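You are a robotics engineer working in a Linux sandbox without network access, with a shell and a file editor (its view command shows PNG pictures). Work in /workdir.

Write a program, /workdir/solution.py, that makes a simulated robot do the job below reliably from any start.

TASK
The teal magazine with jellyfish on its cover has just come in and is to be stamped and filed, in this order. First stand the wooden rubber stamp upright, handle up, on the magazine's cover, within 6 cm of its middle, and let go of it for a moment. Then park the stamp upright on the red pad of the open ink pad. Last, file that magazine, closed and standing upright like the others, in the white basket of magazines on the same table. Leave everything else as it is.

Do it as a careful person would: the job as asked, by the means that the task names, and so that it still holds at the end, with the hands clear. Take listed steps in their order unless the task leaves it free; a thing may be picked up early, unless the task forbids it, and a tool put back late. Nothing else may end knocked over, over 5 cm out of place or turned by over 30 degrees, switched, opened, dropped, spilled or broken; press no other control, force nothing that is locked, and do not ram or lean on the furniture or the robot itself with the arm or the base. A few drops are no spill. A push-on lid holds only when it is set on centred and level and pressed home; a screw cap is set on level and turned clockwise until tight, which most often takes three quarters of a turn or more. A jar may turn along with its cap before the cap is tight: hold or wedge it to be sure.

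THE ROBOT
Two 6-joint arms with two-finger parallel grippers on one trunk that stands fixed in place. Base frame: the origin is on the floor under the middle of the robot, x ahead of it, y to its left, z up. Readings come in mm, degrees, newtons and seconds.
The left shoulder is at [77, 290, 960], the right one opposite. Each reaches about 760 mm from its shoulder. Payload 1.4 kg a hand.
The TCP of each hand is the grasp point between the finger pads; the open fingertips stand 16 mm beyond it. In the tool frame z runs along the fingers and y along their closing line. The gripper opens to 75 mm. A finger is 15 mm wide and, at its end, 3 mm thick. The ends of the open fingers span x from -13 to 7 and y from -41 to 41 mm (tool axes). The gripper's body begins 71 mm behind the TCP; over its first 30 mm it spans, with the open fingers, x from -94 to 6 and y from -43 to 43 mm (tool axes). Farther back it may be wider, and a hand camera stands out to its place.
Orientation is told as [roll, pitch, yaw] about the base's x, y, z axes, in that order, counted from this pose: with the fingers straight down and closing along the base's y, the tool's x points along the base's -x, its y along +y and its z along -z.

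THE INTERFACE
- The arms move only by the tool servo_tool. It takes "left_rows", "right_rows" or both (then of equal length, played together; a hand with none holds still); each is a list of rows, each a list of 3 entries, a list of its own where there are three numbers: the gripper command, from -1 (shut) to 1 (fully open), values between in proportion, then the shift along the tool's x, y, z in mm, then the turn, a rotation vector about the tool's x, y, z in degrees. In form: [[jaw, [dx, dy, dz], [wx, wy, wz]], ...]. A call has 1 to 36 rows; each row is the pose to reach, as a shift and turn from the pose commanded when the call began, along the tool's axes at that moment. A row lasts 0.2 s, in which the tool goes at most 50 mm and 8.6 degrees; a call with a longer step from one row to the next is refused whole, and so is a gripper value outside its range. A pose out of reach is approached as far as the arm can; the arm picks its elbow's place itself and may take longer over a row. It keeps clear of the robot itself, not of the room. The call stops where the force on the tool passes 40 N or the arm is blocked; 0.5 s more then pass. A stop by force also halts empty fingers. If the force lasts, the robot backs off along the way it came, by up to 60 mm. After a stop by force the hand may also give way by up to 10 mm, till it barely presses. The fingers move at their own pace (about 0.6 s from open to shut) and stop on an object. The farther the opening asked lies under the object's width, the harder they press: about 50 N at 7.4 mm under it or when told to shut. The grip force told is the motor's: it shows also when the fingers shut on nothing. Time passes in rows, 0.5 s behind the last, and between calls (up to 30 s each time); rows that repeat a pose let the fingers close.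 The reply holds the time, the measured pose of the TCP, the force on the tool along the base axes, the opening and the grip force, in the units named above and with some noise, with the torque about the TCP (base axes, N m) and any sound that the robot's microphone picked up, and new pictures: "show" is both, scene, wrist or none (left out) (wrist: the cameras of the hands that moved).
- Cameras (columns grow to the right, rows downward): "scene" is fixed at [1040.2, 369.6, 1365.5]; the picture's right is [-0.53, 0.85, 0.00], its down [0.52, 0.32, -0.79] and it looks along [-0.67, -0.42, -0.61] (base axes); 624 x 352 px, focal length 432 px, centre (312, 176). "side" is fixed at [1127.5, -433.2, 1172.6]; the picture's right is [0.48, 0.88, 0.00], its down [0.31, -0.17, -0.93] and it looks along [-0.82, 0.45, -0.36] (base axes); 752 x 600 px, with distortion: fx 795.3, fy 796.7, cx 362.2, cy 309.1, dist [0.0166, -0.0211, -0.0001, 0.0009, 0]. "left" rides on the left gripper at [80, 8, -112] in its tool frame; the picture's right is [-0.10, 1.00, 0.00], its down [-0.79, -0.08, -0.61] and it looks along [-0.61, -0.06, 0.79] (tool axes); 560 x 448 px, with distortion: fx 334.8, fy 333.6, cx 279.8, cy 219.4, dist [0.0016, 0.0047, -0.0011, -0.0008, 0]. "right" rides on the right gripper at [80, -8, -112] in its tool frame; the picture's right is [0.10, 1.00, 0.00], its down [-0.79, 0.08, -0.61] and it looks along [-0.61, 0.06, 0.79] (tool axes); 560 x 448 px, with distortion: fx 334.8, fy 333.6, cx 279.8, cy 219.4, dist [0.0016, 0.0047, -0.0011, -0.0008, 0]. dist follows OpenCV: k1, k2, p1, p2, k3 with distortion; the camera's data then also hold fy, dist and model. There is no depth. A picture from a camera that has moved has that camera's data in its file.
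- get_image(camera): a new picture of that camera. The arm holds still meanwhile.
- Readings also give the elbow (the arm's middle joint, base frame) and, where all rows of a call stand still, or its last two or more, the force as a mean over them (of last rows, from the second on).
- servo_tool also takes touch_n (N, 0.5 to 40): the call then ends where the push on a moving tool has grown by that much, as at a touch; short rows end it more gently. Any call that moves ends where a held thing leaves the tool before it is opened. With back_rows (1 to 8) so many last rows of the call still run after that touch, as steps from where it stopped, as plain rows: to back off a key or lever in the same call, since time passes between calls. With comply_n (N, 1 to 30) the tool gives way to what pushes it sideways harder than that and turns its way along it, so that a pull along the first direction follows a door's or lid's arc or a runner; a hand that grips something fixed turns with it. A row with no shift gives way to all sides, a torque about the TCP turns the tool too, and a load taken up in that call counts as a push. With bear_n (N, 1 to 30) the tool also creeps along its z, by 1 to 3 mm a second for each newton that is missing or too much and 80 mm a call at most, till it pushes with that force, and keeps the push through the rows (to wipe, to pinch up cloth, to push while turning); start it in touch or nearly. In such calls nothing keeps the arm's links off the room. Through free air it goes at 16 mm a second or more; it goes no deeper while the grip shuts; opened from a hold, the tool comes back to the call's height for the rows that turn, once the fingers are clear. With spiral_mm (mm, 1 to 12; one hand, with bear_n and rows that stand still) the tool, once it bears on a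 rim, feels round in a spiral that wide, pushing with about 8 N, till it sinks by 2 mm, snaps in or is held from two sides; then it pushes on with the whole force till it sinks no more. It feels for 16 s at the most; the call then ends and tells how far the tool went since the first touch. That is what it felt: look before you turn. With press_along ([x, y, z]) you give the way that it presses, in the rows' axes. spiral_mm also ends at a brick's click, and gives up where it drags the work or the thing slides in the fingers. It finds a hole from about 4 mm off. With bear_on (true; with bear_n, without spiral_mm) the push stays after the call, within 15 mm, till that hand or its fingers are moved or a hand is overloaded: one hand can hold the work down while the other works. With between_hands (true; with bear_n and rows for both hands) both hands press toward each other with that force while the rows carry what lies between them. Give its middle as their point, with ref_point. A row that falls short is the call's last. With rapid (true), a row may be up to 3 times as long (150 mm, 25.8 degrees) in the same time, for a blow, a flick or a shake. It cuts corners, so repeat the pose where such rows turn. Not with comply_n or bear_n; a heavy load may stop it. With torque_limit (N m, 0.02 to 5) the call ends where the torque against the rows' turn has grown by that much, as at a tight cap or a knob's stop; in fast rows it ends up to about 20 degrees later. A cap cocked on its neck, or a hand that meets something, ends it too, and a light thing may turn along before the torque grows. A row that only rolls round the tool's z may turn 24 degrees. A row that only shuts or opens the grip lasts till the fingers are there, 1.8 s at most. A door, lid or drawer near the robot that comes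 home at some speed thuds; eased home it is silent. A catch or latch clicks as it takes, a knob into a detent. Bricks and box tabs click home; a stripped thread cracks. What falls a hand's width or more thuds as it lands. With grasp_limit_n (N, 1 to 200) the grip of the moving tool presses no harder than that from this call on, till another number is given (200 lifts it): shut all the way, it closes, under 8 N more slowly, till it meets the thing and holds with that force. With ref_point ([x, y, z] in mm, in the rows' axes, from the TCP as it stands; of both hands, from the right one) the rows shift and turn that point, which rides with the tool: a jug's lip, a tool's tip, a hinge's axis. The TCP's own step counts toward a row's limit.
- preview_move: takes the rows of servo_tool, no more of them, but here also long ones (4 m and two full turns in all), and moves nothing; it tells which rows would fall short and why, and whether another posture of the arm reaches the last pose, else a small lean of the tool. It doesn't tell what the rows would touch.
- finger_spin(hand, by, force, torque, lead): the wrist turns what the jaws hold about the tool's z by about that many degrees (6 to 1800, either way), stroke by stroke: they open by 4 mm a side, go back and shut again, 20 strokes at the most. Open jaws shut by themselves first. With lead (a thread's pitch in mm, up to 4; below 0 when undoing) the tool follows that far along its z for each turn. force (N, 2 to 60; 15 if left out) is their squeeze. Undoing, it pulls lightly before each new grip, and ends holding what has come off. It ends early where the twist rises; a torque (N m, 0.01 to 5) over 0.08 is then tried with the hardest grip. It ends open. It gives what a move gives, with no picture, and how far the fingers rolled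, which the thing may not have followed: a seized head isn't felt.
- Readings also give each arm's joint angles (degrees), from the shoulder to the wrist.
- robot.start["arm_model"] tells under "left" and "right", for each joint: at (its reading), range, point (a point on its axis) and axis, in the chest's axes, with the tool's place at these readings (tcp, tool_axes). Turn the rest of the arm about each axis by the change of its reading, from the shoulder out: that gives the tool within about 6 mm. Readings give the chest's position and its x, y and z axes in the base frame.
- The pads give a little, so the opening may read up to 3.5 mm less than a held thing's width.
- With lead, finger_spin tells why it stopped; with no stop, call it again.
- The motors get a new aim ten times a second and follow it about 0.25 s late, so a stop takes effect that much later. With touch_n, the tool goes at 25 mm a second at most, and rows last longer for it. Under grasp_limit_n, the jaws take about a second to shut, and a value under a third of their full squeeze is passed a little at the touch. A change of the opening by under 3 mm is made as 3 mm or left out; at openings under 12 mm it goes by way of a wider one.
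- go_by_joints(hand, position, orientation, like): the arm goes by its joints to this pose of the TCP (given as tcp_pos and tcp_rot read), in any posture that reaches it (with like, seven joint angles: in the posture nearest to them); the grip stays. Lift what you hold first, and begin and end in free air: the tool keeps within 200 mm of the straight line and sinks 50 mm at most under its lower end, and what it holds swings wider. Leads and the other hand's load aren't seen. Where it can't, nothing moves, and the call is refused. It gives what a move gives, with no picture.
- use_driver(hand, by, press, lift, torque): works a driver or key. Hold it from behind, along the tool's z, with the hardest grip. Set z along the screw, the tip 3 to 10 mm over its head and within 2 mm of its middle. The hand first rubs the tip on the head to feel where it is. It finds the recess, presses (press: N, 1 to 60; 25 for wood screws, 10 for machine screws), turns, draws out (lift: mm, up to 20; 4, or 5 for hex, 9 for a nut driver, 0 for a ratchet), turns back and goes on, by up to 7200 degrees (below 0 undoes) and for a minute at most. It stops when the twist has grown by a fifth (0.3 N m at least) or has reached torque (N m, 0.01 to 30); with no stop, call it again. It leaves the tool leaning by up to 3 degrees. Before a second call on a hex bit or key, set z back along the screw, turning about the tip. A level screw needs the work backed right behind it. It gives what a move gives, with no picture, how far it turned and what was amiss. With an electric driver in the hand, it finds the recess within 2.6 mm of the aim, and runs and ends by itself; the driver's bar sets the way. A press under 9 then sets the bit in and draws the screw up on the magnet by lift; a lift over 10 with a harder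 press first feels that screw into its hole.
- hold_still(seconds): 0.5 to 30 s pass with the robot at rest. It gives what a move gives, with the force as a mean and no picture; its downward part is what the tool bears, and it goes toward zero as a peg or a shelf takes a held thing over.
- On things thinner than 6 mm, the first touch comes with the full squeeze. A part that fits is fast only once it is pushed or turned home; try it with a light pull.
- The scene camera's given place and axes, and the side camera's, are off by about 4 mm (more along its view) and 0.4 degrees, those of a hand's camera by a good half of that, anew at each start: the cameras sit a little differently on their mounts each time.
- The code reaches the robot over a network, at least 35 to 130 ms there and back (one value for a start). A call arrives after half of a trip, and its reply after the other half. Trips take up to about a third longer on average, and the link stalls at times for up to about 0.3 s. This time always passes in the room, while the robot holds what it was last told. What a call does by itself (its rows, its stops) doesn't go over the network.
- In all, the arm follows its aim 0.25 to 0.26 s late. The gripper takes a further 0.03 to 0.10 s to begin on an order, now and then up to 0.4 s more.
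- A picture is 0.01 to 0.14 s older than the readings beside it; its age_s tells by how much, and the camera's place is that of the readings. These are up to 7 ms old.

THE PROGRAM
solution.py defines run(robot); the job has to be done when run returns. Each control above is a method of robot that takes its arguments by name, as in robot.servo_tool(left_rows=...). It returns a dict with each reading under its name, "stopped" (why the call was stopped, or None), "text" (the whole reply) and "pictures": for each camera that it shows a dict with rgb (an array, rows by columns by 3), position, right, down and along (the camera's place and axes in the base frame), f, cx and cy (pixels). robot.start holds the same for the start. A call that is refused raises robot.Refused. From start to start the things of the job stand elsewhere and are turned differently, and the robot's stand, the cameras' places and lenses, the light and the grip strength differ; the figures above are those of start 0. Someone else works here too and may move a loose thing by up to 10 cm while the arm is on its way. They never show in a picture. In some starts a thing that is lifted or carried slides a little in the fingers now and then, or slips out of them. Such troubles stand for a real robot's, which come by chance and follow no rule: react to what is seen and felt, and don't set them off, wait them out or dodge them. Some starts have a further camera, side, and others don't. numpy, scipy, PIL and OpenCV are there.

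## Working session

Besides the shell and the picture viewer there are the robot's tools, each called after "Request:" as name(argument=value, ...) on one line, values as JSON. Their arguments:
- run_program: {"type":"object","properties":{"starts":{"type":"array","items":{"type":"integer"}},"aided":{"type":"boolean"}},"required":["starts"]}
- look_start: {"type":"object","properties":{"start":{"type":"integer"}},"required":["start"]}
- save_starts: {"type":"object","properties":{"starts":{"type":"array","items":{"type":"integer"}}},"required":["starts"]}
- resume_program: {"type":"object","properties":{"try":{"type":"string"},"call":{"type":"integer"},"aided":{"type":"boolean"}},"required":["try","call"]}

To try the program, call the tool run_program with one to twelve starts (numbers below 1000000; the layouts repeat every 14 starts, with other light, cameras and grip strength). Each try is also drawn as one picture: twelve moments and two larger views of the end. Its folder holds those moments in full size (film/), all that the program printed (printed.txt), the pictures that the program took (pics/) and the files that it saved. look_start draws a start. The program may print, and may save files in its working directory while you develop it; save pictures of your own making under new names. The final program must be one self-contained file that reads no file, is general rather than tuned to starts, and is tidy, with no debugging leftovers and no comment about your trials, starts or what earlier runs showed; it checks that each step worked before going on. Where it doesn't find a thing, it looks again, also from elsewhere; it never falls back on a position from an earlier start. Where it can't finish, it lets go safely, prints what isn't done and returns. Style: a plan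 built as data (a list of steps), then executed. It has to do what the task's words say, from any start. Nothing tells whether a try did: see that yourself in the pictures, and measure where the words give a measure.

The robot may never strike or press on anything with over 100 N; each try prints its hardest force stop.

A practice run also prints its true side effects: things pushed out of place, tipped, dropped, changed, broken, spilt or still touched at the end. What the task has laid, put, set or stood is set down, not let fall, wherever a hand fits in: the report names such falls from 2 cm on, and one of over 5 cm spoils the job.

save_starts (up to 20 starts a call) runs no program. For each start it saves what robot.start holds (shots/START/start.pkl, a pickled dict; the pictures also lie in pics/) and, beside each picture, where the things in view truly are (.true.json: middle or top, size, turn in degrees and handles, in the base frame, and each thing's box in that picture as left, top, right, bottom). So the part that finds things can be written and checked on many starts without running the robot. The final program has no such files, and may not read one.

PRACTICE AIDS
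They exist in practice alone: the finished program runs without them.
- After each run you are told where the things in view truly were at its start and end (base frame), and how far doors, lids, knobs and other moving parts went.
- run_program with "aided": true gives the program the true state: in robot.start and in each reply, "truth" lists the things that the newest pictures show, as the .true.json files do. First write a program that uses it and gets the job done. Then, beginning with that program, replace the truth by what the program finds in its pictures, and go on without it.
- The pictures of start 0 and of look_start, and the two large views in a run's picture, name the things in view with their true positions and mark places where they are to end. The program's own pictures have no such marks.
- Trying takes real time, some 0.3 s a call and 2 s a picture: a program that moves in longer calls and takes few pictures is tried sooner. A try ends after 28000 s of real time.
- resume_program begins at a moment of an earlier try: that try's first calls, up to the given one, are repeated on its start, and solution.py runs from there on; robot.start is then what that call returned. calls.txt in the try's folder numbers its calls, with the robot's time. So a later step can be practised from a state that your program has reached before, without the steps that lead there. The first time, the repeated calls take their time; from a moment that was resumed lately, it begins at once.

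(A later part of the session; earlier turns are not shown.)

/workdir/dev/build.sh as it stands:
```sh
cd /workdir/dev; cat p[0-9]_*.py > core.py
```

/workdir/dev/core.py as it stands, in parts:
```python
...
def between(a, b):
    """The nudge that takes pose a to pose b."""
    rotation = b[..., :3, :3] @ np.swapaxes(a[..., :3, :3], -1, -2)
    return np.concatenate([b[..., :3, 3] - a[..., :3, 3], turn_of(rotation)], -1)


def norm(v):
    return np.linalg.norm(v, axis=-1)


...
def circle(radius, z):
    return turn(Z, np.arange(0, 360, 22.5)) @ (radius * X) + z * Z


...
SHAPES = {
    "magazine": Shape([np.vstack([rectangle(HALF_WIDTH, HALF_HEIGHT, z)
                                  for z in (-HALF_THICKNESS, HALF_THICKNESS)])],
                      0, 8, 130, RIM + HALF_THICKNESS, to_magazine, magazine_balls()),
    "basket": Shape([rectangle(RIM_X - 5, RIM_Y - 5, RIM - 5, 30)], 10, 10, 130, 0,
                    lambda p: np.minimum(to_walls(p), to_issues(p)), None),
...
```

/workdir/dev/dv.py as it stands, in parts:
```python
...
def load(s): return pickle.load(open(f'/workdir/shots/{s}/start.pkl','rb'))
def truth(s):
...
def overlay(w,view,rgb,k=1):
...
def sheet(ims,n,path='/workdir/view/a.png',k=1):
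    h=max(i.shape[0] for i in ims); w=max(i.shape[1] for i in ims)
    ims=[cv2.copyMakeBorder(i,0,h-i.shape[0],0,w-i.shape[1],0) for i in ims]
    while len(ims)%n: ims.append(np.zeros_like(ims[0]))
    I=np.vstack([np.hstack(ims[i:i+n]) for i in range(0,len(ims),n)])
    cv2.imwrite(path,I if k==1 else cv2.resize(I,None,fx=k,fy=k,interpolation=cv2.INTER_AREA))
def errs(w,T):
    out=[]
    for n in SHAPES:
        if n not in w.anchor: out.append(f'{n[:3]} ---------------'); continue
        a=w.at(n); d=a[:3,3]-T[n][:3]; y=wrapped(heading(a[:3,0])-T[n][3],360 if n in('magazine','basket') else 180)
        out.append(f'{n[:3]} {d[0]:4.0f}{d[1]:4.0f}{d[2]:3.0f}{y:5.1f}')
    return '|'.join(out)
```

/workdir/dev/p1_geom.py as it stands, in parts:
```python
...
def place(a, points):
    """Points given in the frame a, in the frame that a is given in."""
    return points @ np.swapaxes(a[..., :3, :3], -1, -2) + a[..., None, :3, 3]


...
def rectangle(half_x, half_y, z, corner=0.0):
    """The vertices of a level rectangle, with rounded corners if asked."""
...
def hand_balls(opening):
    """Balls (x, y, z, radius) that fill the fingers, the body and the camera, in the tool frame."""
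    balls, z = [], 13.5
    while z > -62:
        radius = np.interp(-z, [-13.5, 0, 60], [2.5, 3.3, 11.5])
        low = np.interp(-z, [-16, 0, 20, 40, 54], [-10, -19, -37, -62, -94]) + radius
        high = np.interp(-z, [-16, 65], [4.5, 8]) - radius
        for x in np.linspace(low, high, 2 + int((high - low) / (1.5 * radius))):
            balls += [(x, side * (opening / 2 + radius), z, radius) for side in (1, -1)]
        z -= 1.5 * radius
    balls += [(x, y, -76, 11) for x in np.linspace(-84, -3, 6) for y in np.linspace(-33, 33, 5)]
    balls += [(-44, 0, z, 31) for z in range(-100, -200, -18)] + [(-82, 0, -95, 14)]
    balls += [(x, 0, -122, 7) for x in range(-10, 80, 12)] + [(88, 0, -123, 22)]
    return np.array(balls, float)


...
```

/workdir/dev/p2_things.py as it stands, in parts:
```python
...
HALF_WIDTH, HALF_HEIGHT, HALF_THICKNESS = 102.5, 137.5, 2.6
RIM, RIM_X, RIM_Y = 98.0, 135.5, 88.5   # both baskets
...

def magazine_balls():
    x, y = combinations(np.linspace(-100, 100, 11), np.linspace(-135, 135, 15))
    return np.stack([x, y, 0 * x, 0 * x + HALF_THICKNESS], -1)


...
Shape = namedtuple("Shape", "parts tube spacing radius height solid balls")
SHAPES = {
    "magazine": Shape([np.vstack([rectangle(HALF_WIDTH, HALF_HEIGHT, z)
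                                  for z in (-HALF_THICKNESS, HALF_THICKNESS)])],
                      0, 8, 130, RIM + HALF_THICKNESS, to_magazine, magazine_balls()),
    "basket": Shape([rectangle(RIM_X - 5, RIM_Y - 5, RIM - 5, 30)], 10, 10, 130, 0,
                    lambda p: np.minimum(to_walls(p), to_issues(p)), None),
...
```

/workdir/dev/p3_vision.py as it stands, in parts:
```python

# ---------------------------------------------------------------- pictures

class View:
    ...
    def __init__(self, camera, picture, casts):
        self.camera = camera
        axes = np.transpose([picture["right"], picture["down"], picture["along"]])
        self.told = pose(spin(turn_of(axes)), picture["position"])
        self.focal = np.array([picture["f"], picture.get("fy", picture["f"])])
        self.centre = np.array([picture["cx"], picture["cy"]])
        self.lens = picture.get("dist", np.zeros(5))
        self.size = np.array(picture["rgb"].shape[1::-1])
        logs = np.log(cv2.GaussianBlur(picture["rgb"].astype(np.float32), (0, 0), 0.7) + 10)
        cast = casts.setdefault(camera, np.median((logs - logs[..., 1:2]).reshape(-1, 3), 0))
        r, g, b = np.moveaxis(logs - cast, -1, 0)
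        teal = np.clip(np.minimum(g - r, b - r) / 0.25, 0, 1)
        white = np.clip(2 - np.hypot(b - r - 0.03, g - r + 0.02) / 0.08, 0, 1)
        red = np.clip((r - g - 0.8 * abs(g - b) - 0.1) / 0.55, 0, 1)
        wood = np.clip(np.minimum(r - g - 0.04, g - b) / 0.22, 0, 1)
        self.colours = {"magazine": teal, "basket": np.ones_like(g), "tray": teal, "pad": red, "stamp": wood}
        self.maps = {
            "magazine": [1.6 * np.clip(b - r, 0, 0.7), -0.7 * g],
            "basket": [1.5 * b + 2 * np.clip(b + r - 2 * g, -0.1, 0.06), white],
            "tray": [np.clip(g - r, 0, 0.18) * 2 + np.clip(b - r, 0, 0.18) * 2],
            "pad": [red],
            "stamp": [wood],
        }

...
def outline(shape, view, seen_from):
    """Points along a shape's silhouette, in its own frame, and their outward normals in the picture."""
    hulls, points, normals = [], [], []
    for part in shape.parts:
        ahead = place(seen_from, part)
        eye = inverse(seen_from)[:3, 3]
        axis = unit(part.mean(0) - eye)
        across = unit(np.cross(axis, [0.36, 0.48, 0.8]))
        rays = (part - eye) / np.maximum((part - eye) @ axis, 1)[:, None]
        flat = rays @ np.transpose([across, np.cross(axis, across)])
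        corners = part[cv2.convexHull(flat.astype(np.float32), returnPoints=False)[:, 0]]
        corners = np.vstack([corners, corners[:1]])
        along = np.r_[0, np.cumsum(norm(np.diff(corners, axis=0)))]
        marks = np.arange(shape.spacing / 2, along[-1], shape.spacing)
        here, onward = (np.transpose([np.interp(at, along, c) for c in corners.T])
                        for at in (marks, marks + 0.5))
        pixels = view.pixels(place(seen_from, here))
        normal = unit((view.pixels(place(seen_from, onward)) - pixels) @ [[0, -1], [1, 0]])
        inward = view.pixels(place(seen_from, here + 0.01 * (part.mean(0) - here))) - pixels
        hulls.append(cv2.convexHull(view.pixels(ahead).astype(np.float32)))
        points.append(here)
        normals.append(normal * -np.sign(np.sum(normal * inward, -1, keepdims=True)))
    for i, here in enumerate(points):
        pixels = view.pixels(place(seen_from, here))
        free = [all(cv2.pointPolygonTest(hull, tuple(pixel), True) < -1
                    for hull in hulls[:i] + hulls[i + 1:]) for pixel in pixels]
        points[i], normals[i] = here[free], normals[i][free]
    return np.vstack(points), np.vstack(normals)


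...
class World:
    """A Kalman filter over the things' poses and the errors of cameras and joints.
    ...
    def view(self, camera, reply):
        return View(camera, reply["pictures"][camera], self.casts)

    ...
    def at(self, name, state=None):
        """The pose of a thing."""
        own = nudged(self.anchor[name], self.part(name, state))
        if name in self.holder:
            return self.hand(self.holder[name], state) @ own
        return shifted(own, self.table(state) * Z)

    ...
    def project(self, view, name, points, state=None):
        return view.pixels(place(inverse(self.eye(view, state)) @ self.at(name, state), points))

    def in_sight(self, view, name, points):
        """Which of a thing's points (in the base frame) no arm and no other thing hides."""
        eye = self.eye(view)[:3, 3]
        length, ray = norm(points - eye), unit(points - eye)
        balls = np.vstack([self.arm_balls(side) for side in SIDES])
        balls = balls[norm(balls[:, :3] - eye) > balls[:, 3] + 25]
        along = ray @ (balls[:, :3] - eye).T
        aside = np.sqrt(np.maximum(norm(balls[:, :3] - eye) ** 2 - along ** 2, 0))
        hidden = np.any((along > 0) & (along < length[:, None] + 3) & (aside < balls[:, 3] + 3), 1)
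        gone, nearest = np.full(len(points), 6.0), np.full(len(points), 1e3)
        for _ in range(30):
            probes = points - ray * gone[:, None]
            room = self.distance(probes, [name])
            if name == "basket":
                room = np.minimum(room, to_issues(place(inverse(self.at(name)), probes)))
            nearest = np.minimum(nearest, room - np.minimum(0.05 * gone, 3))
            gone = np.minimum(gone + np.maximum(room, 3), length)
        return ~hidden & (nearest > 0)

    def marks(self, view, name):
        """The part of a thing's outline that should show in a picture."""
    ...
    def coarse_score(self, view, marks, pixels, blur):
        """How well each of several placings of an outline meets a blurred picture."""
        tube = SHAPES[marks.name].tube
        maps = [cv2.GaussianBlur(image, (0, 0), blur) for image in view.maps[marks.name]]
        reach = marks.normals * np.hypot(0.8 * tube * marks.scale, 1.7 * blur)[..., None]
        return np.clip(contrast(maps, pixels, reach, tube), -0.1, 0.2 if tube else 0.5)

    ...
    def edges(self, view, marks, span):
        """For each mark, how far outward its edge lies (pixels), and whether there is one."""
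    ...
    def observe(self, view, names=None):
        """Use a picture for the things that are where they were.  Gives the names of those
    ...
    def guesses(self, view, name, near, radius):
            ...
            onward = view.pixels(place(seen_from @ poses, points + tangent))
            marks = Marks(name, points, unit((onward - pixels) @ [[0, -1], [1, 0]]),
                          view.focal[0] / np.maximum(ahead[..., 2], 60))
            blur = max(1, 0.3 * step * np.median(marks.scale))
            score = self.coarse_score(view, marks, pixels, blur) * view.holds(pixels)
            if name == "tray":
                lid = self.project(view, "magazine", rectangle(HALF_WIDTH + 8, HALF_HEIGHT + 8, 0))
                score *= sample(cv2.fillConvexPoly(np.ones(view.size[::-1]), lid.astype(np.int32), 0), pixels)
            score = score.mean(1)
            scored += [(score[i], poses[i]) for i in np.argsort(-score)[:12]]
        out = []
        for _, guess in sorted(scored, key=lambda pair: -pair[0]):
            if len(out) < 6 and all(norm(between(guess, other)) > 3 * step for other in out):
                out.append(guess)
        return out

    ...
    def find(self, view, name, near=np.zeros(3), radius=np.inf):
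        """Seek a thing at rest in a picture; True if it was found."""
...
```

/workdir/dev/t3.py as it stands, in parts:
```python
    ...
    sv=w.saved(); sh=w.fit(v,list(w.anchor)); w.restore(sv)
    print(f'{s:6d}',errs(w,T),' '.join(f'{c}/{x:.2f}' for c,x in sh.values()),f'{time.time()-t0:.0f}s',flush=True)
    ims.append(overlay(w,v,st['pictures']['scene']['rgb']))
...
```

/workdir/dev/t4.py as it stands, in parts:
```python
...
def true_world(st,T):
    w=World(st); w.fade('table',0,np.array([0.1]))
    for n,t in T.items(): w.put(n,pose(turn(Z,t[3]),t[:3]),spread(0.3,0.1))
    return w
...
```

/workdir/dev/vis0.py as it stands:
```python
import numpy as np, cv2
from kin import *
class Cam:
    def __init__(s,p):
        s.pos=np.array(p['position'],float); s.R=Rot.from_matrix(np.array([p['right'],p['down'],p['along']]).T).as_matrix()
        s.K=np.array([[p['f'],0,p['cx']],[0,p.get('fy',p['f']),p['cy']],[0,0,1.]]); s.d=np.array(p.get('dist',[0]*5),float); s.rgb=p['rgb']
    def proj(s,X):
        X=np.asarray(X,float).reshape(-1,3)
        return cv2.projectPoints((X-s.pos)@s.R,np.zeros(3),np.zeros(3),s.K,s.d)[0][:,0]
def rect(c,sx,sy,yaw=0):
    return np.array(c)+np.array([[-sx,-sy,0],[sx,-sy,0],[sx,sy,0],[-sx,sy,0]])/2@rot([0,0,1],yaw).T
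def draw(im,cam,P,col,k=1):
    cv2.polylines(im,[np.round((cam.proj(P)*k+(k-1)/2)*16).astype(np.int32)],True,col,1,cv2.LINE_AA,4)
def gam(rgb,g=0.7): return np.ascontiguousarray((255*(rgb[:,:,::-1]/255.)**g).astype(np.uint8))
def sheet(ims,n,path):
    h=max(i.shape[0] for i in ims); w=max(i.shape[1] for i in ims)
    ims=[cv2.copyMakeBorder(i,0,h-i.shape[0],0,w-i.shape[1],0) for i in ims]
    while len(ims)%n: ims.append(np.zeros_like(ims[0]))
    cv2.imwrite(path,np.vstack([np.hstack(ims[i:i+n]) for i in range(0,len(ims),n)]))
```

View /workdir/view/a.png

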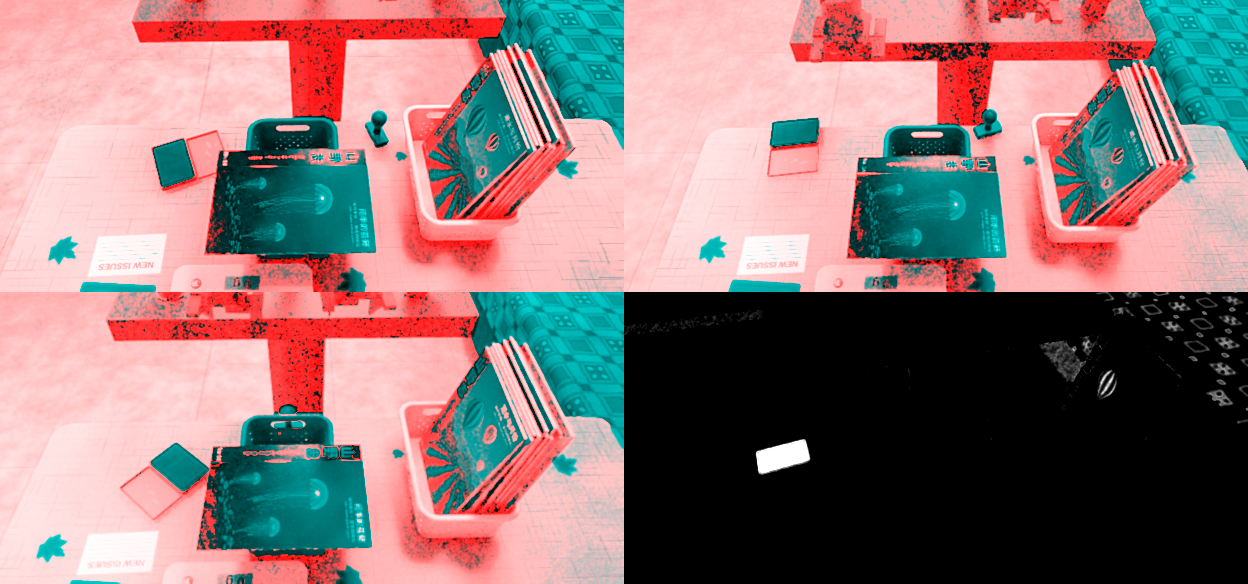

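```bash
cd /workdir/dev; export OPENBLAS_NUM_THREADS=1
python3 - <<'E'
s=open('p3_vision.py').read()
s=s.replace("if len(out) < 6 and all(norm(between(guess, other)) > 3 * step for other in out):","if len(out) < 7 and all(norm(between(guess, other)) > 20 + 0.4 * shape.radius for other in out):")
s=s.replace("np.argsort(-score)[:12]]","np.argsort(-score)[:40]]")
s=s.replace("""            score = score.mean(1)
""","""            if name == "basket":
                score *= points[:, 1] < 45      # the issues hide the rest of the rim
            score = score.mean(1)
""")
s=s.replace("-0.1, 0.2 if tube else 0.5)","-0.05, 0.2 if tube else 0.5)")
open('p3_vision.py','w').write(s)
E
sh build.sh
cat > t10.py <<'E'
from dv import *
ims=[]
def look(w,v):
    seen,missing=w.observe(v)
    for n in SHAPES:
        if n in seen or (n in w.anchor and n not in missing): continue
        if n=='tray':
            if 'magazine' in w.anchor and w.find(v,n,w.at('magazine')[:3,3],130): seen.append(n+'*')
        elif w.find(v,n): seen.append(n+'*')
    return ' '.join(x[:2]+x[-1]*(x[-1]=='*') for x in seen)+''.join(' -'+x[:2] for x in missing)
for s in map(int,sys.argv[1:]):
    st=load(s); T=truth(s); t0=time.time(); w=World(st); out=[]
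    for cam in ('scene','right','left'):
        v=w.view(cam,st); out.append(look(w,v))
        if cam!='scene': ims.append(overlay(w,v,st['pictures'][cam]['rgb']))
    print(f'{s:6d}',errs(w,T),len(out[0].split()),out[1],'/',out[2],f'{time.time()-t0:.0f}s',flush=True)
sheet(ims[:6],3,k=0.75)
E
python3 t10.py $(seq 0 16) > /tmp/a.txt & python3 t10.py $(seq 17 27) 1000 1001 54321 777777 999999 31337 > /tmp/b.txt; wait; cat /tmp/a.txt /tmp/b.txt | sed 's/|[a-z]*/|/g; s/mag//'
```

```text
     0    -0 -16 -0 -1.3|   -6 -12 -0 -0.5|   -8 -16 -0 -0.4|  -11 -18 -0 -0.3|   -8 -10  0 -0.2 5 ba tr pa st ma* -ma / ba tr st ma* -ma 7s
     1     0  -3  0  0.1|   -0  -2  1  0.1|    2  -3  1  0.3|    1  -4  0  0.2|    1  -3  0  0.3 5 ma ba tr pa st / ma ba tr st 5s
     2     4  -1 -1 -0.2|    5   1 -1 -0.2|    5  -0 -0  0.5|    4  -0 -1 -0.1|    5  -1 -1  0.1 5 ma ba tr pa st / ma ba tr st 5s
     3     2   2  1  0.0|    2   4  1 -0.2|    3   1  2 -0.2|    1   1  1  0.3|    1   2  2 -4.0 5 ba tr pa st ma* -ma / ma ba tr pa st 6s
     4    -1  -6  0 -0.0|   -3  -6  0  0.1|   -1  -6  0  0.4|   -3  -8  0  0.4|   -3  -7  0  1.7 5 ma ba tr pa st / ba tr st -ma 6s
     5    41   9 -2  1.3|   -8   9 -1  0.5|   -5   6 -1  1.5|   -6   5 -1  1.5|   -7   5 -1 -1.3 5 ba tr pa ma* -ma / ma ba tr st 6s
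     6    -7  -1  1  0.3|  -11  -1  1  0.8|   -7  -1  1  0.7|   -5  -2  1  0.8|   -7  -3  1  1.2 4 ma tr pa ba* st* -ba / ma ba tr st 7s
     7    -0  -1 -1  0.4|   -2  -0 -0  0.4|    1  -2 -0  0.3|    0  -2 -0  0.3|   -0  -2 -1  1.0 5 ma ba tr pa st / ma ba tr pa st 5s
     8     2   0  1  0.4|    1   2  1  0.4|    3  -0  2  0.5|    4  -0  1  1.1|    2  -0  2  0.5 5 ma ba tr pa st / ma ba tr st 5s
     9     2   0  1 -0.0|   -3   1  1  0.5|    2  -1  1  0.1|    1  -0  1  0.3|   -0  -0  1 -0.2 5 ma ba tr pa st / ma ba tr st 5s
    10     2  -7 -0  0.4|   -0  -5 -0  0.6|    3  -7  0  0.7|    3  -8 -0  0.8|    1  -6 -0  1.3 5 ma ba tr pa st / ba 5s
    11     4  -3  0  0.2|   -2  -2  0  0.2|   -0  -4  0  0.5|    1  -5 -0  0.5|   -1  -4 -0  0.2 5 ma ba tr pa st / ma ba tr st 5s
    12    -1   2  1  0.2|    0   4  2 -0.4|    1   2  2  0.5|   -2   2  2  0.0|   -0   1  2  0.7 4 ma ba tr pa st* / ma ba tr pa st 6s
    13    -7   3 -0  0.1|   -8   6  0  0.2|   -6   2  0 -0.5|   -8   4  0 -0.0|   -7   4 -0  0.9 5 ma ba tr pa st / ma ba tr st 5s
    14    37  -1  0  0.4|   -9  -2  0  0.5|   -7  -3  1  1.2|   -6  -3  0  0.4|   -8  -2  1  0.8 5 ba tr pa st ma* -ma / ma ba tr st 6s
    15    -0  -0 -0  0.2|   -1   1  0  0.3|    0  -0  0  0.3|    0  -0  0  0.3|    0  -1  0 -0.2 5 ma ba tr pa st / ma ba tr st 5s
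    16     1   3  1 -0.0|    1   5  1  0.5|    2   4  2  0.7|    1   3  1 -0.4|    1   2  1  0.2 5 ma ba tr pa st / ma ba tr st 5s
    17     2   0  1 -0.1|    2   2  1  0.2|    4   0  1  0.0|    2   0  1  0.4|    3   1  1 -1.5 5 ma ba tr pa st / ma ba tr st 5s
    18     2   4  0  0.3|    0   6  0  0.3|    2   5  1  1.1|    2   5  0  0.4|    1   4  0  1.0 5 ma ba tr pa st / ma ba tr st 5s
    19    -5   8  1  0.2|  -11   9  1  0.4|   -7   6  1  0.5|   -7   6  1  1.3|  -10   6  1 -0.6 4 ba tr pa ma* st* -ma / ba tr pa st ma* -ma 8s
    20    -6  -1  1  0.1|  -10  -1  1  0.7|   -5  -1  1  0.3|   -7  -2  1  0.3|   -8  -2  1  9.0 5 ma tr pa st ba* -ba / ma tr st ba* -ba 8s
    21    -2  -1 -1  0.4|   -4  -1 -1  0.6|   -0  -2 -1  0.2|   -1  -2 -1  0.5|   -3  -2 -1  0.9 5 ma ba tr pa st / ma ba tr pa st 5s
    22    -3  -1 -0 -0.6|   -4  -1 -0  0.1|   -4  -2  0 -0.3|   -3   2  0  1.3|   -3  -1  0  2.0 5 ba tr pa st -ma / ma ba tr st 6s
    23     4  -1  1 -0.3|    0   1  1 -0.0|    1  -1  2  0.4|    1   1  1  0.4|    1   1  1  3.9 5 ma ba tr pa st / ma ba tr st 5s
    24     0  -6  0  0.4|   -0  -5  1  0.2|    3  -7  1  0.7|    3  -7  0  0.8|    0  -6  0  2.2 5 ma ba tr pa st / ma ba tr st 5s
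    25    -2  -0  1  0.1|  -10   2  1  0.2|   -6  -2  1  0.1|   -6  -3  1  0.9|   -8  -2  1  0.5 5 ba tr pa st ma* -ma / ma ba tr st 6s
    26    -3  -2  0 -0.0|   -2  -0  1 -0.1|   -2  -3  1 -0.1|   -5  -3  0  0.0|   -3  -2  1 -0.3 4 ma ba tr pa st* / ma ba tr pa st 5s
    27    -2  -0 -1 -0.0|   -3   1 -1  0.5|   -1   0 -1  0.1|   -3   1 -1  0.1|   -2  -0 -1  0.3 5 ma ba tr pa st / ma ba tr st 4s
  1000    -0  -4 -1  0.3|   -5  -4 -1  0.3|   -2  -5 -1  0.5|   -0  -6 -1  0.6|   -2  -6 -1 -0.8 5 ma tr pa st -ba / ma ba tr st 7s
  1001    -0   1  1  1.0|   -4   2  1  1.7|    2  -0  1  0.9|    3  -0  1  1.7|   -2   0  1  1.7 5 ma ba tr pa st / ma ba st 5s
 54321     2  -3  1 -0.3|   -1  -1  1  0.4|    2  -2  1  0.9|   -0  -2  1 -0.1|    1  -2  1  1.1 5 ma tr* pa* st* -st -pa -tr / ma tr st ba* -ba 10s
777777    -2  -2  1  0.2|   -4  -1  1  0.8|   -1  -3  1  0.1|   -1  -4  1  0.5|   -3  -2  1  0.8 5 ma ba tr pa st / ma ba tr pa st 5s
999999    -5  -1 -0  0.4|   -6   1  0  0.5|   -3  -1  1  0.2|   -4  -2  0  0.4|   -5  -1  0  0.9 5 ma ba tr pa st / ma ba tr pa st 5s
 31337     1  -1  1 -0.2|   -0   1  1  0.2|    2  -0  1  0.5|   -0  -2  1  0.4|    0  -1  1 -0.6 5 ma ba tr pa / ma ba tr pa st 4s
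```

```bash
cd /workdir/dev; export OPENBLAS_NUM_THREADS=1
cat > t11.py <<'E'
from t4 import *
ims=[]
for a in sys.argv[1:]:
    s,cam=a.split(':'); s=int(s)
    st=load(s); T=truth(s); w=true_world(st,T); v=w.view(cam,st)
    sh=w.fit(v,list(T)); print(a,sh['magazine'])
    m=w.marks(v,'magazine'); P=w.project(v,'magazine',m.points); off,found=w.edges(v,m,3); c=(P.min(0)+P.max(0))/2; k=2.6
    M=np.array([[k,0,280-k*c[0]],[0,k,170-k*c[1]]])
    I=cv2.warpAffine(np.ascontiguousarray(st['pictures'][cam]['rgb'][:,:,::-1]),M,(560,340),flags=cv2.INTER_CUBIC); I=(255*(I/255.)**0.6).astype(np.uint8)
    for p,n,o,f in zip(P,m.normals,off,found):
        cv2.circle(I,tuple(np.round((M@[*p,1])*16).astype(int).tolist()),18,(0,255,255) if f else (0,0,255),-1,cv2.LINE_AA,4)
        if f: cv2.circle(I,tuple(np.round((M@[*(p+o*n),1])*16).astype(int).tolist()),14,(255,0,255),-1,cv2.LINE_AA,4)
    ims.append(I)
sheet(ims,2)
E
python3 t11.py 5:right 14:right 22:right 4:left
```

```text
5:right (37, np.float64(0.2972972972972973))
14:right (85, np.float64(0.611764705882353))
22:right (51, np.float64(0.5686274509803921))
4:left (54, np.float64(0.5370370370370371))
```

View /workdir/view/a.png

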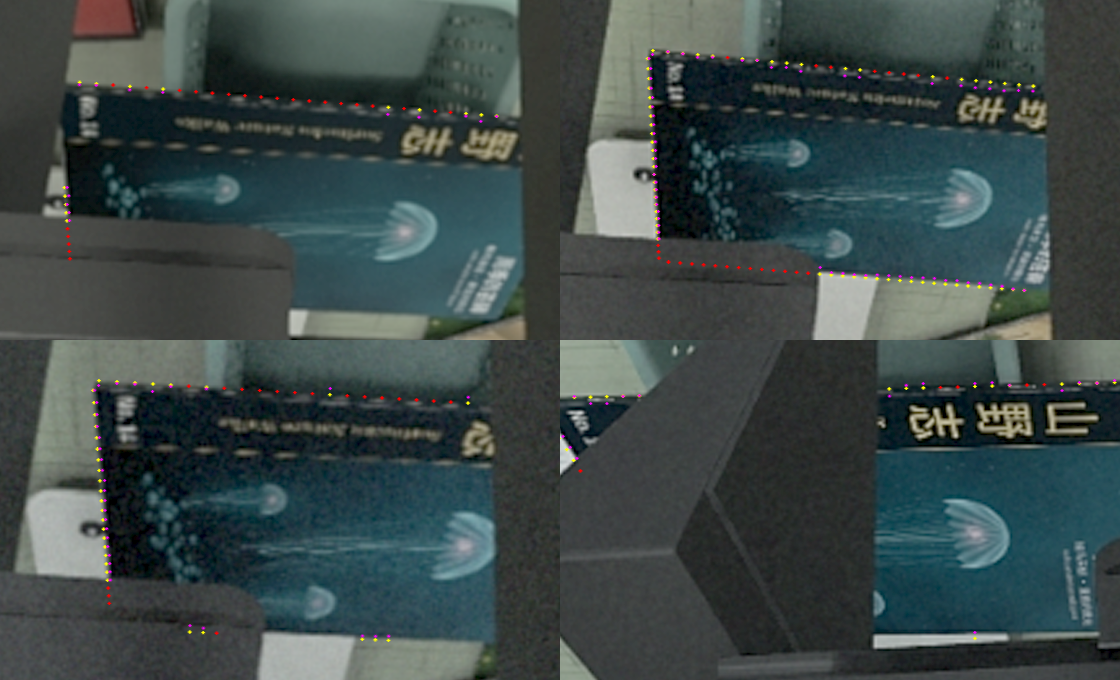

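```bash
cd /workdir/dev; export OPENBLAS_NUM_THREADS=1
python3 - <<'E'
from t4 import *
T=np.load('T.npy'); print(T.shape)
A=T.astype(float); 
if A.shape[0]>A.shape[1]: pass
print(np.round(A[...,0].mean(0))[:50] if A.ndim==3 else np.round(A.mean(0),2)[:50]); print(np.round(A.mean(1),2)[:50] if A.ndim==2 else '')
E
sed -n 1,25p gt.py
```

```text
(222, 292)
[5.99 5.99 5.98 5.98 5.98 5.99 5.97 5.85 5.46 4.75 4.19 3.98 3.95 3.96 3.97 3.98 3.98 4.   4.07 4.15 4.18 4.18 4.18 4.18 4.16 4.13 4.07 4.02 4.01 4.02 4.06 4.12 4.18 4.19 4.17 4.14 4.12
 4.18 4.24 4.26 4.23 4.21 4.22 4.24 4.29 4.34 4.33 4.29 4.27 4.28]
[5.24 5.23 5.21 5.13 5.03 4.89 4.73 4.75 4.56 4.19 4.09 4.12 4.14 4.14 4.13 4.17 4.31 4.44 4.45 4.4  4.37 4.38 4.5  4.68 4.69 4.78 4.86 4.79 4.56 4.37 4.3  4.33 4.37 4.4  4.4  4.4  4.38
 4.29 4.17 4.12 4.11 4.09 4.06 4.07 4.39 5.   4.96 4.55 4.41 4.41]
from vis0 import *
from scipy.optimize import least_squares
import copy
np.set_printoptions(precision=2,suppress=True,linewidth=170)
def moved(cam,x):
    c=copy.copy(cam); c.R=Rot.from_rotvec(x[:3],degrees=True).as_matrix()@cam.R; c.pos=cam.pos+x[3:]; return c
def pnp(cam,X,uv,sp=50):
    r=least_squares(lambda x:np.r_[(moved(cam,x).proj(X)-uv).ravel(),x[3:]/sp],np.zeros(6),loss='soft_l1',f_scale=0.5)
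    return moved(cam,r.x),np.median(np.abs(r.fun))
M=8
def grid(c):
    gx,gy=np.meshgrid(np.arange(-102.5-M,102.5+M+.1),np.arange(-137.5-M,137.5+M+.1),indexing='ij')
    return np.stack([gx+c[0],gy+c[1],np.full_like(gx,c[2])],-1)
def fmask(side):
    m=np.ones((448,560),np.uint8)
    for P in ([(175,155),(215,165),(215,330),(0,448),(0,320)],[(345,160),(390,155),(560,320),(560,448),(345,330)],[(0,315),(560,315),(560,448),(0,448)]):
        cv2.fillPoly(m,[np.array(P)],0)
    return m
def rectify(cam,G):
    uv=cam.proj(G).reshape(G.shape[:2]+(2,)).astype(np.float32)
    g=cam.rgb.astype(np.float32).sum(2)
    front=((G-cam.pos)@cam.R[:,2])>30
    m=cv2.remap(fmask(0),uv[...,0],uv[...,1],cv2.INTER_NEAREST)*front
    res=np.sqrt(np.abs(np.linalg.det(np.stack([np.gradient(uv,axis=0),np.gradient(uv,axis=1)],-1))))
    return np.log(cv2.remap(g,uv[...,0],uv[...,1],cv2.INTER_LINEAR)+30),m,res
```

```bash
cd /workdir/dev; export OPENBLAS_NUM_THREADS=1
python3 - <<'E'
s=open('p2_things.py').read()
s=s.replace('''    "magazine": Shape([np.vstack([rectangle(HALF_WIDTH, HALF_HEIGHT, z)
                                  for z in (-HALF_THICKNESS, HALF_THICKNESS)])],
                      0, 8, 130, RIM + HALF_THICKNESS, to_magazine, magazine_balls()),
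''','''    "magazine": Shape(cover_parts(), 0, 8, 130, RIM + HALF_THICKNESS, to_magazine, magazine_balls()),
''')
s=s.replace('''def magazine_balls():''','''def cover_parts():
    """The black title strip along the spine, and the teal picture beside it."""
    return [rectangle((high - low) / 2, HALF_HEIGHT, HALF_THICKNESS) + (high + low) / 2 * X
            for low, high in ((-HALF_WIDTH, -67), (-65, HALF_WIDTH))]


def magazine_balls():''')
open('p2_things.py','w').write(s)
s=open('p3_vision.py').read()
s=s.replace('''    for i, here in enumerate(points):
        pixels = view.pixels(place(seen_from, here))
        free = [all(cv2.pointPolygonTest(hull, tuple(pixel), True) < -1
                    for hull in hulls[:i] + hulls[i + 1:]) for pixel in pixels]
        points[i], normals[i] = here[free], normals[i][free]
''','''    for i, here in enumerate(points):
        pixels = view.pixels(place(seen_from, here))
        free = [all(cv2.pointPolygonTest(hull, tuple(pixel), True) < 0
                    for hull in hulls[:i] + hulls[i + 1:]) for pixel in pixels]
        points[i], normals[i] = here[free], normals[i][free]
''')
open('p3_vision.py','w').write(s)
s=open('p1_geom.py').read()
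s=s.replace('''    balls += [(x, y, -76, 11) for x in np.linspace(-84, -3, 6) for y in np.linspace(-33, 33, 5)]
''','''    balls += [(x, y, -78, 11) for x in np.linspace(-84, -3, 6) for y in np.linspace(-33, 33, 5)]
    balls += [(x, y, -66, 7) for x in (-87, 0) for y in np.linspace(-35, 35, 8)]
''')
open('p1_geom.py','w').write(s)
E
sh build.sh
python3 t10.py $(seq 0 16) > /tmp/a.txt & python3 t10.py $(seq 17 27) 1000 1001 54321 777777 999999 31337 > /tmp/b.txt; wait; cat /tmp/a.txt /tmp/b.txt | sed 's/|[a-z]*/|/g; s/mag//'
```

```text
     0   -11  -7  0 -0.3|  -10  -7  0 -0.4|  -11  -9  0 -0.1|  -13  -8  0  0.2|  -11  -6  1  1.2 5 ma ba tr pa st / ma ba tr st 5s
     1    -0  -3 -0  0.1|   -1  -3  0 -0.1|   -0  -4  0  0.2|   -2  -4  0  0.2|   -1  -4  0  0.4 5 ma ba tr pa st / ma ba tr st 5s
     2     2  -1 -2  0.1|    1   0 -2 -0.1|    2  -1 -1  0.8|    2  -3 -2  0.2|    1  -2 -2  0.2 5 ma ba tr pa st / ma ba tr st 5s
     3     3   2  1 -0.2|    2   3  1 -0.5|    3   1  2 -0.3|    1   2  1  0.5|    2   2  2 -5.1 5 ma ba tr pa st / ma ba tr pa st 5s
     4     1  -6  0 -0.1|   -0  -6  0 -0.0|    2  -6  1  0.3|   -1  -7  0  0.3|    1  -6  0  1.5 5 ma ba tr pa st / ma ba tr st 5s
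     5    -5   3 -1  0.8|   -8   2 -1  0.3|   -5   2 -1  1.4|   -6   1 -1  0.9|   -7  -1 -1 -1.7 5 ma ba tr pa / ma ba tr st 5s
     6    -8  -1 -1  0.4|  -12   2 -0  0.4|   -8  -2  0  0.6|   -7  -3 -0  0.9|   -8  -2 -0  0.9 5 ma tr pa st* -ba -st / ma ba tr st 8s
     7     0  -1 -1  0.3|   -3   0 -1  0.4|   -0  -2 -1  0.2|   -2  -1 -1  0.6|   -2  -1 -1  1.0 5 ma ba tr pa st / ma ba tr pa st 5s
     8     2   3 -0  0.3|   -1   5  0  0.4|    2   2  1  0.5|    2   2  0  1.3|   -0   2  1  0.8 5 ma ba tr pa st / ma ba tr st 5s
     9     1   1  1  0.1|   -2   1  1  0.5|    2  -1  1  0.1|    1   1  1  0.3|    1   0  1  1.0 5 ma ba tr pa st / ma ba tr st 5s
    10     5  -7 -1  0.4|    1  -6 -1  0.6|    5  -8 -1  0.6|    5  -8 -1  0.8|    3  -7 -1  1.3 5 ma ba tr pa st / ba 5s
    11     6  -4 -0  0.1|    2  -2 -0  0.6|    8  -7  0 -0.4|    5  -5 -0  0.4|    4  -5 -0  0.5 5 ma ba pa st tr* -tr / ma ba tr st 7s
    12    -1   8  0  0.1|   -3  10  0 -0.3|   -0   7  1  0.6|   -2   8  0  0.6|   -1   5  0  1.0 4 ma ba tr pa st* / ma ba tr pa st 7s
    13    -4   4 -1 -0.1|   -5   7 -0  0.1|   -3   4  0  0.3|   -6   6 -0  0.1|   -4   5 -0  1.1 5 ma ba tr pa st / ma ba tr st 6s
    14    -2  -1 -0  0.1|   -4  -1  0  0.4|   -2  -1  0  1.3|   -1  -1  0  0.3|   -3  -1  0  1.0 5 ma ba tr pa st / ma ba tr st 6s
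    15    -0  -1 -0  0.2|   -1   1 -0  0.1|    0  -1  0  0.2|   -0   0 -0  0.2|    0  -1 -0 -0.3 5 ma ba tr pa st / ma ba tr st 6s
    16     1   2  1 -0.0|    0   4  1  0.5|    2   2  1  0.4|    1   2  1 -0.2|    0   2  1  0.2 5 ma ba tr pa st / ma ba tr st 6s
    17     3   1 -0 -0.1|    1   2  0  0.3|    3   0  1  0.1|    2   0  0  0.4|    2   1  0 -1.6 5 ma ba tr pa st / ma ba tr st 5s
    18     1   4 -0  0.2|   -1   5  0  0.1|    1   4  1  1.1|    1   4  0  0.5|   -0   3  0  1.0 5 ma ba tr pa st / ma ba tr st 5s
    19    -4   7 -1  0.3|   -7   9 -0  0.4|   -3   6 -0  0.5|   -5   6 -0  1.3|   -6   6 -0 -0.4 4 ma ba tr pa st* / ma ba tr pa st 6s
    20    -0  -0  0  0.2|   -3   1  1  0.4|    0  -1  1  0.4|   -1  -0  1  0.3|   -2  -2  1  3.5 5 ma tr pa st -ba / ma ba tr st 6s
    21    -3   1 -3  0.6|   -7   2 -2  0.6|   -3  -0 -2  0.1|   -4   0 -2  0.7|   -5   0 -2  1.0 5 ma ba tr pa st / ma ba tr pa st 5s
    22    -4  -0 -1 -0.0|   -7  -0 -1  0.2|   -6  -6 -0 -2.9|   -5  -0 -1  1.0|   -5  -1 -1  2.0 5 ma ba tr pa st / ma ba tr st 5s
    23     4   0 -0 -0.1|    1   2 -0  0.2|    4  -1 -0  0.5|    2  -0 -0  0.2|    2   0 -0  4.4 5 ma ba pa st tr* -tr / ma ba tr st 6s
    24    -1  -5 -0  0.2|   -4  -5  0  0.0|   -2  -7  0  0.7|   -2  -6 -0  0.8|   -4  -6  0  2.3 5 ma ba tr pa st / ma ba tr st 5s
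    25    -4  -2  1  0.0|   -7   0  1  0.2|   -4  -5  1 -1.1|   -3  -4  1  0.9|   -5  -3  1  0.3 5 ma ba tr pa st / ma ba tr st 5s
    26    -0   2 -1  0.0|   -2   3 -1  0.2|   -1   1 -0  0.3|   -2   1 -1  0.7|   -1   0 -1 -0.3 4 ma ba tr pa st* / ma ba tr pa st 6s
    27     4   0 -1 -0.1|    2   1 -1  0.3|    4   0 -1  0.0|    1   3 -1 -0.0|    3   0 -1  0.3 5 ma ba tr pa st / ma ba tr st 5s
  1000     5  -5 -1  0.3|    1  -4 -0  0.4|    6  -5 -0  0.6|    6  -4 -0  0.6|    5  -6 -1 -1.2 5 ma tr pa st -ba / ma ba tr st 8s
  1001     3   0  0  0.9|   -2   1  1  1.3|    3  -2  1  0.1|    3  -0  1  1.6|    0  -0  1  1.5 5 ma ba tr pa st / ma ba st 6s
 54321    -4  -5  1 -0.4|   -5  -2  1 -0.0|   -4  -4  2  0.2|   -6  -5  1 -0.1|   -4  -5  1  1.1 5 ma tr pa st* -st / ma ba tr st 7s
777777     0  -2  0  0.4|   -2  -1  1  0.8|    0  -3  1  0.2|   -1  -3  0  0.7|   -2  -3  0  2.4 5 ma ba tr pa st* -st / ma ba tr pa st 7s
999999     1  -1 -0  0.2|   -2   0  0  0.4|    1  -2  0 -0.1|   -1  -1  0  0.7|   -1  -1  0  1.0 5 ma ba tr pa st / ma ba tr pa st 6s
 31337     1  -2 -1 -0.3|    0   1 -1  0.4|    1  -2 -1  0.7|   -1  -3 -1  1.2|    1  -1 -1 -1.7 5 ma ba tr pa / ma ba tr pa st 6s
```

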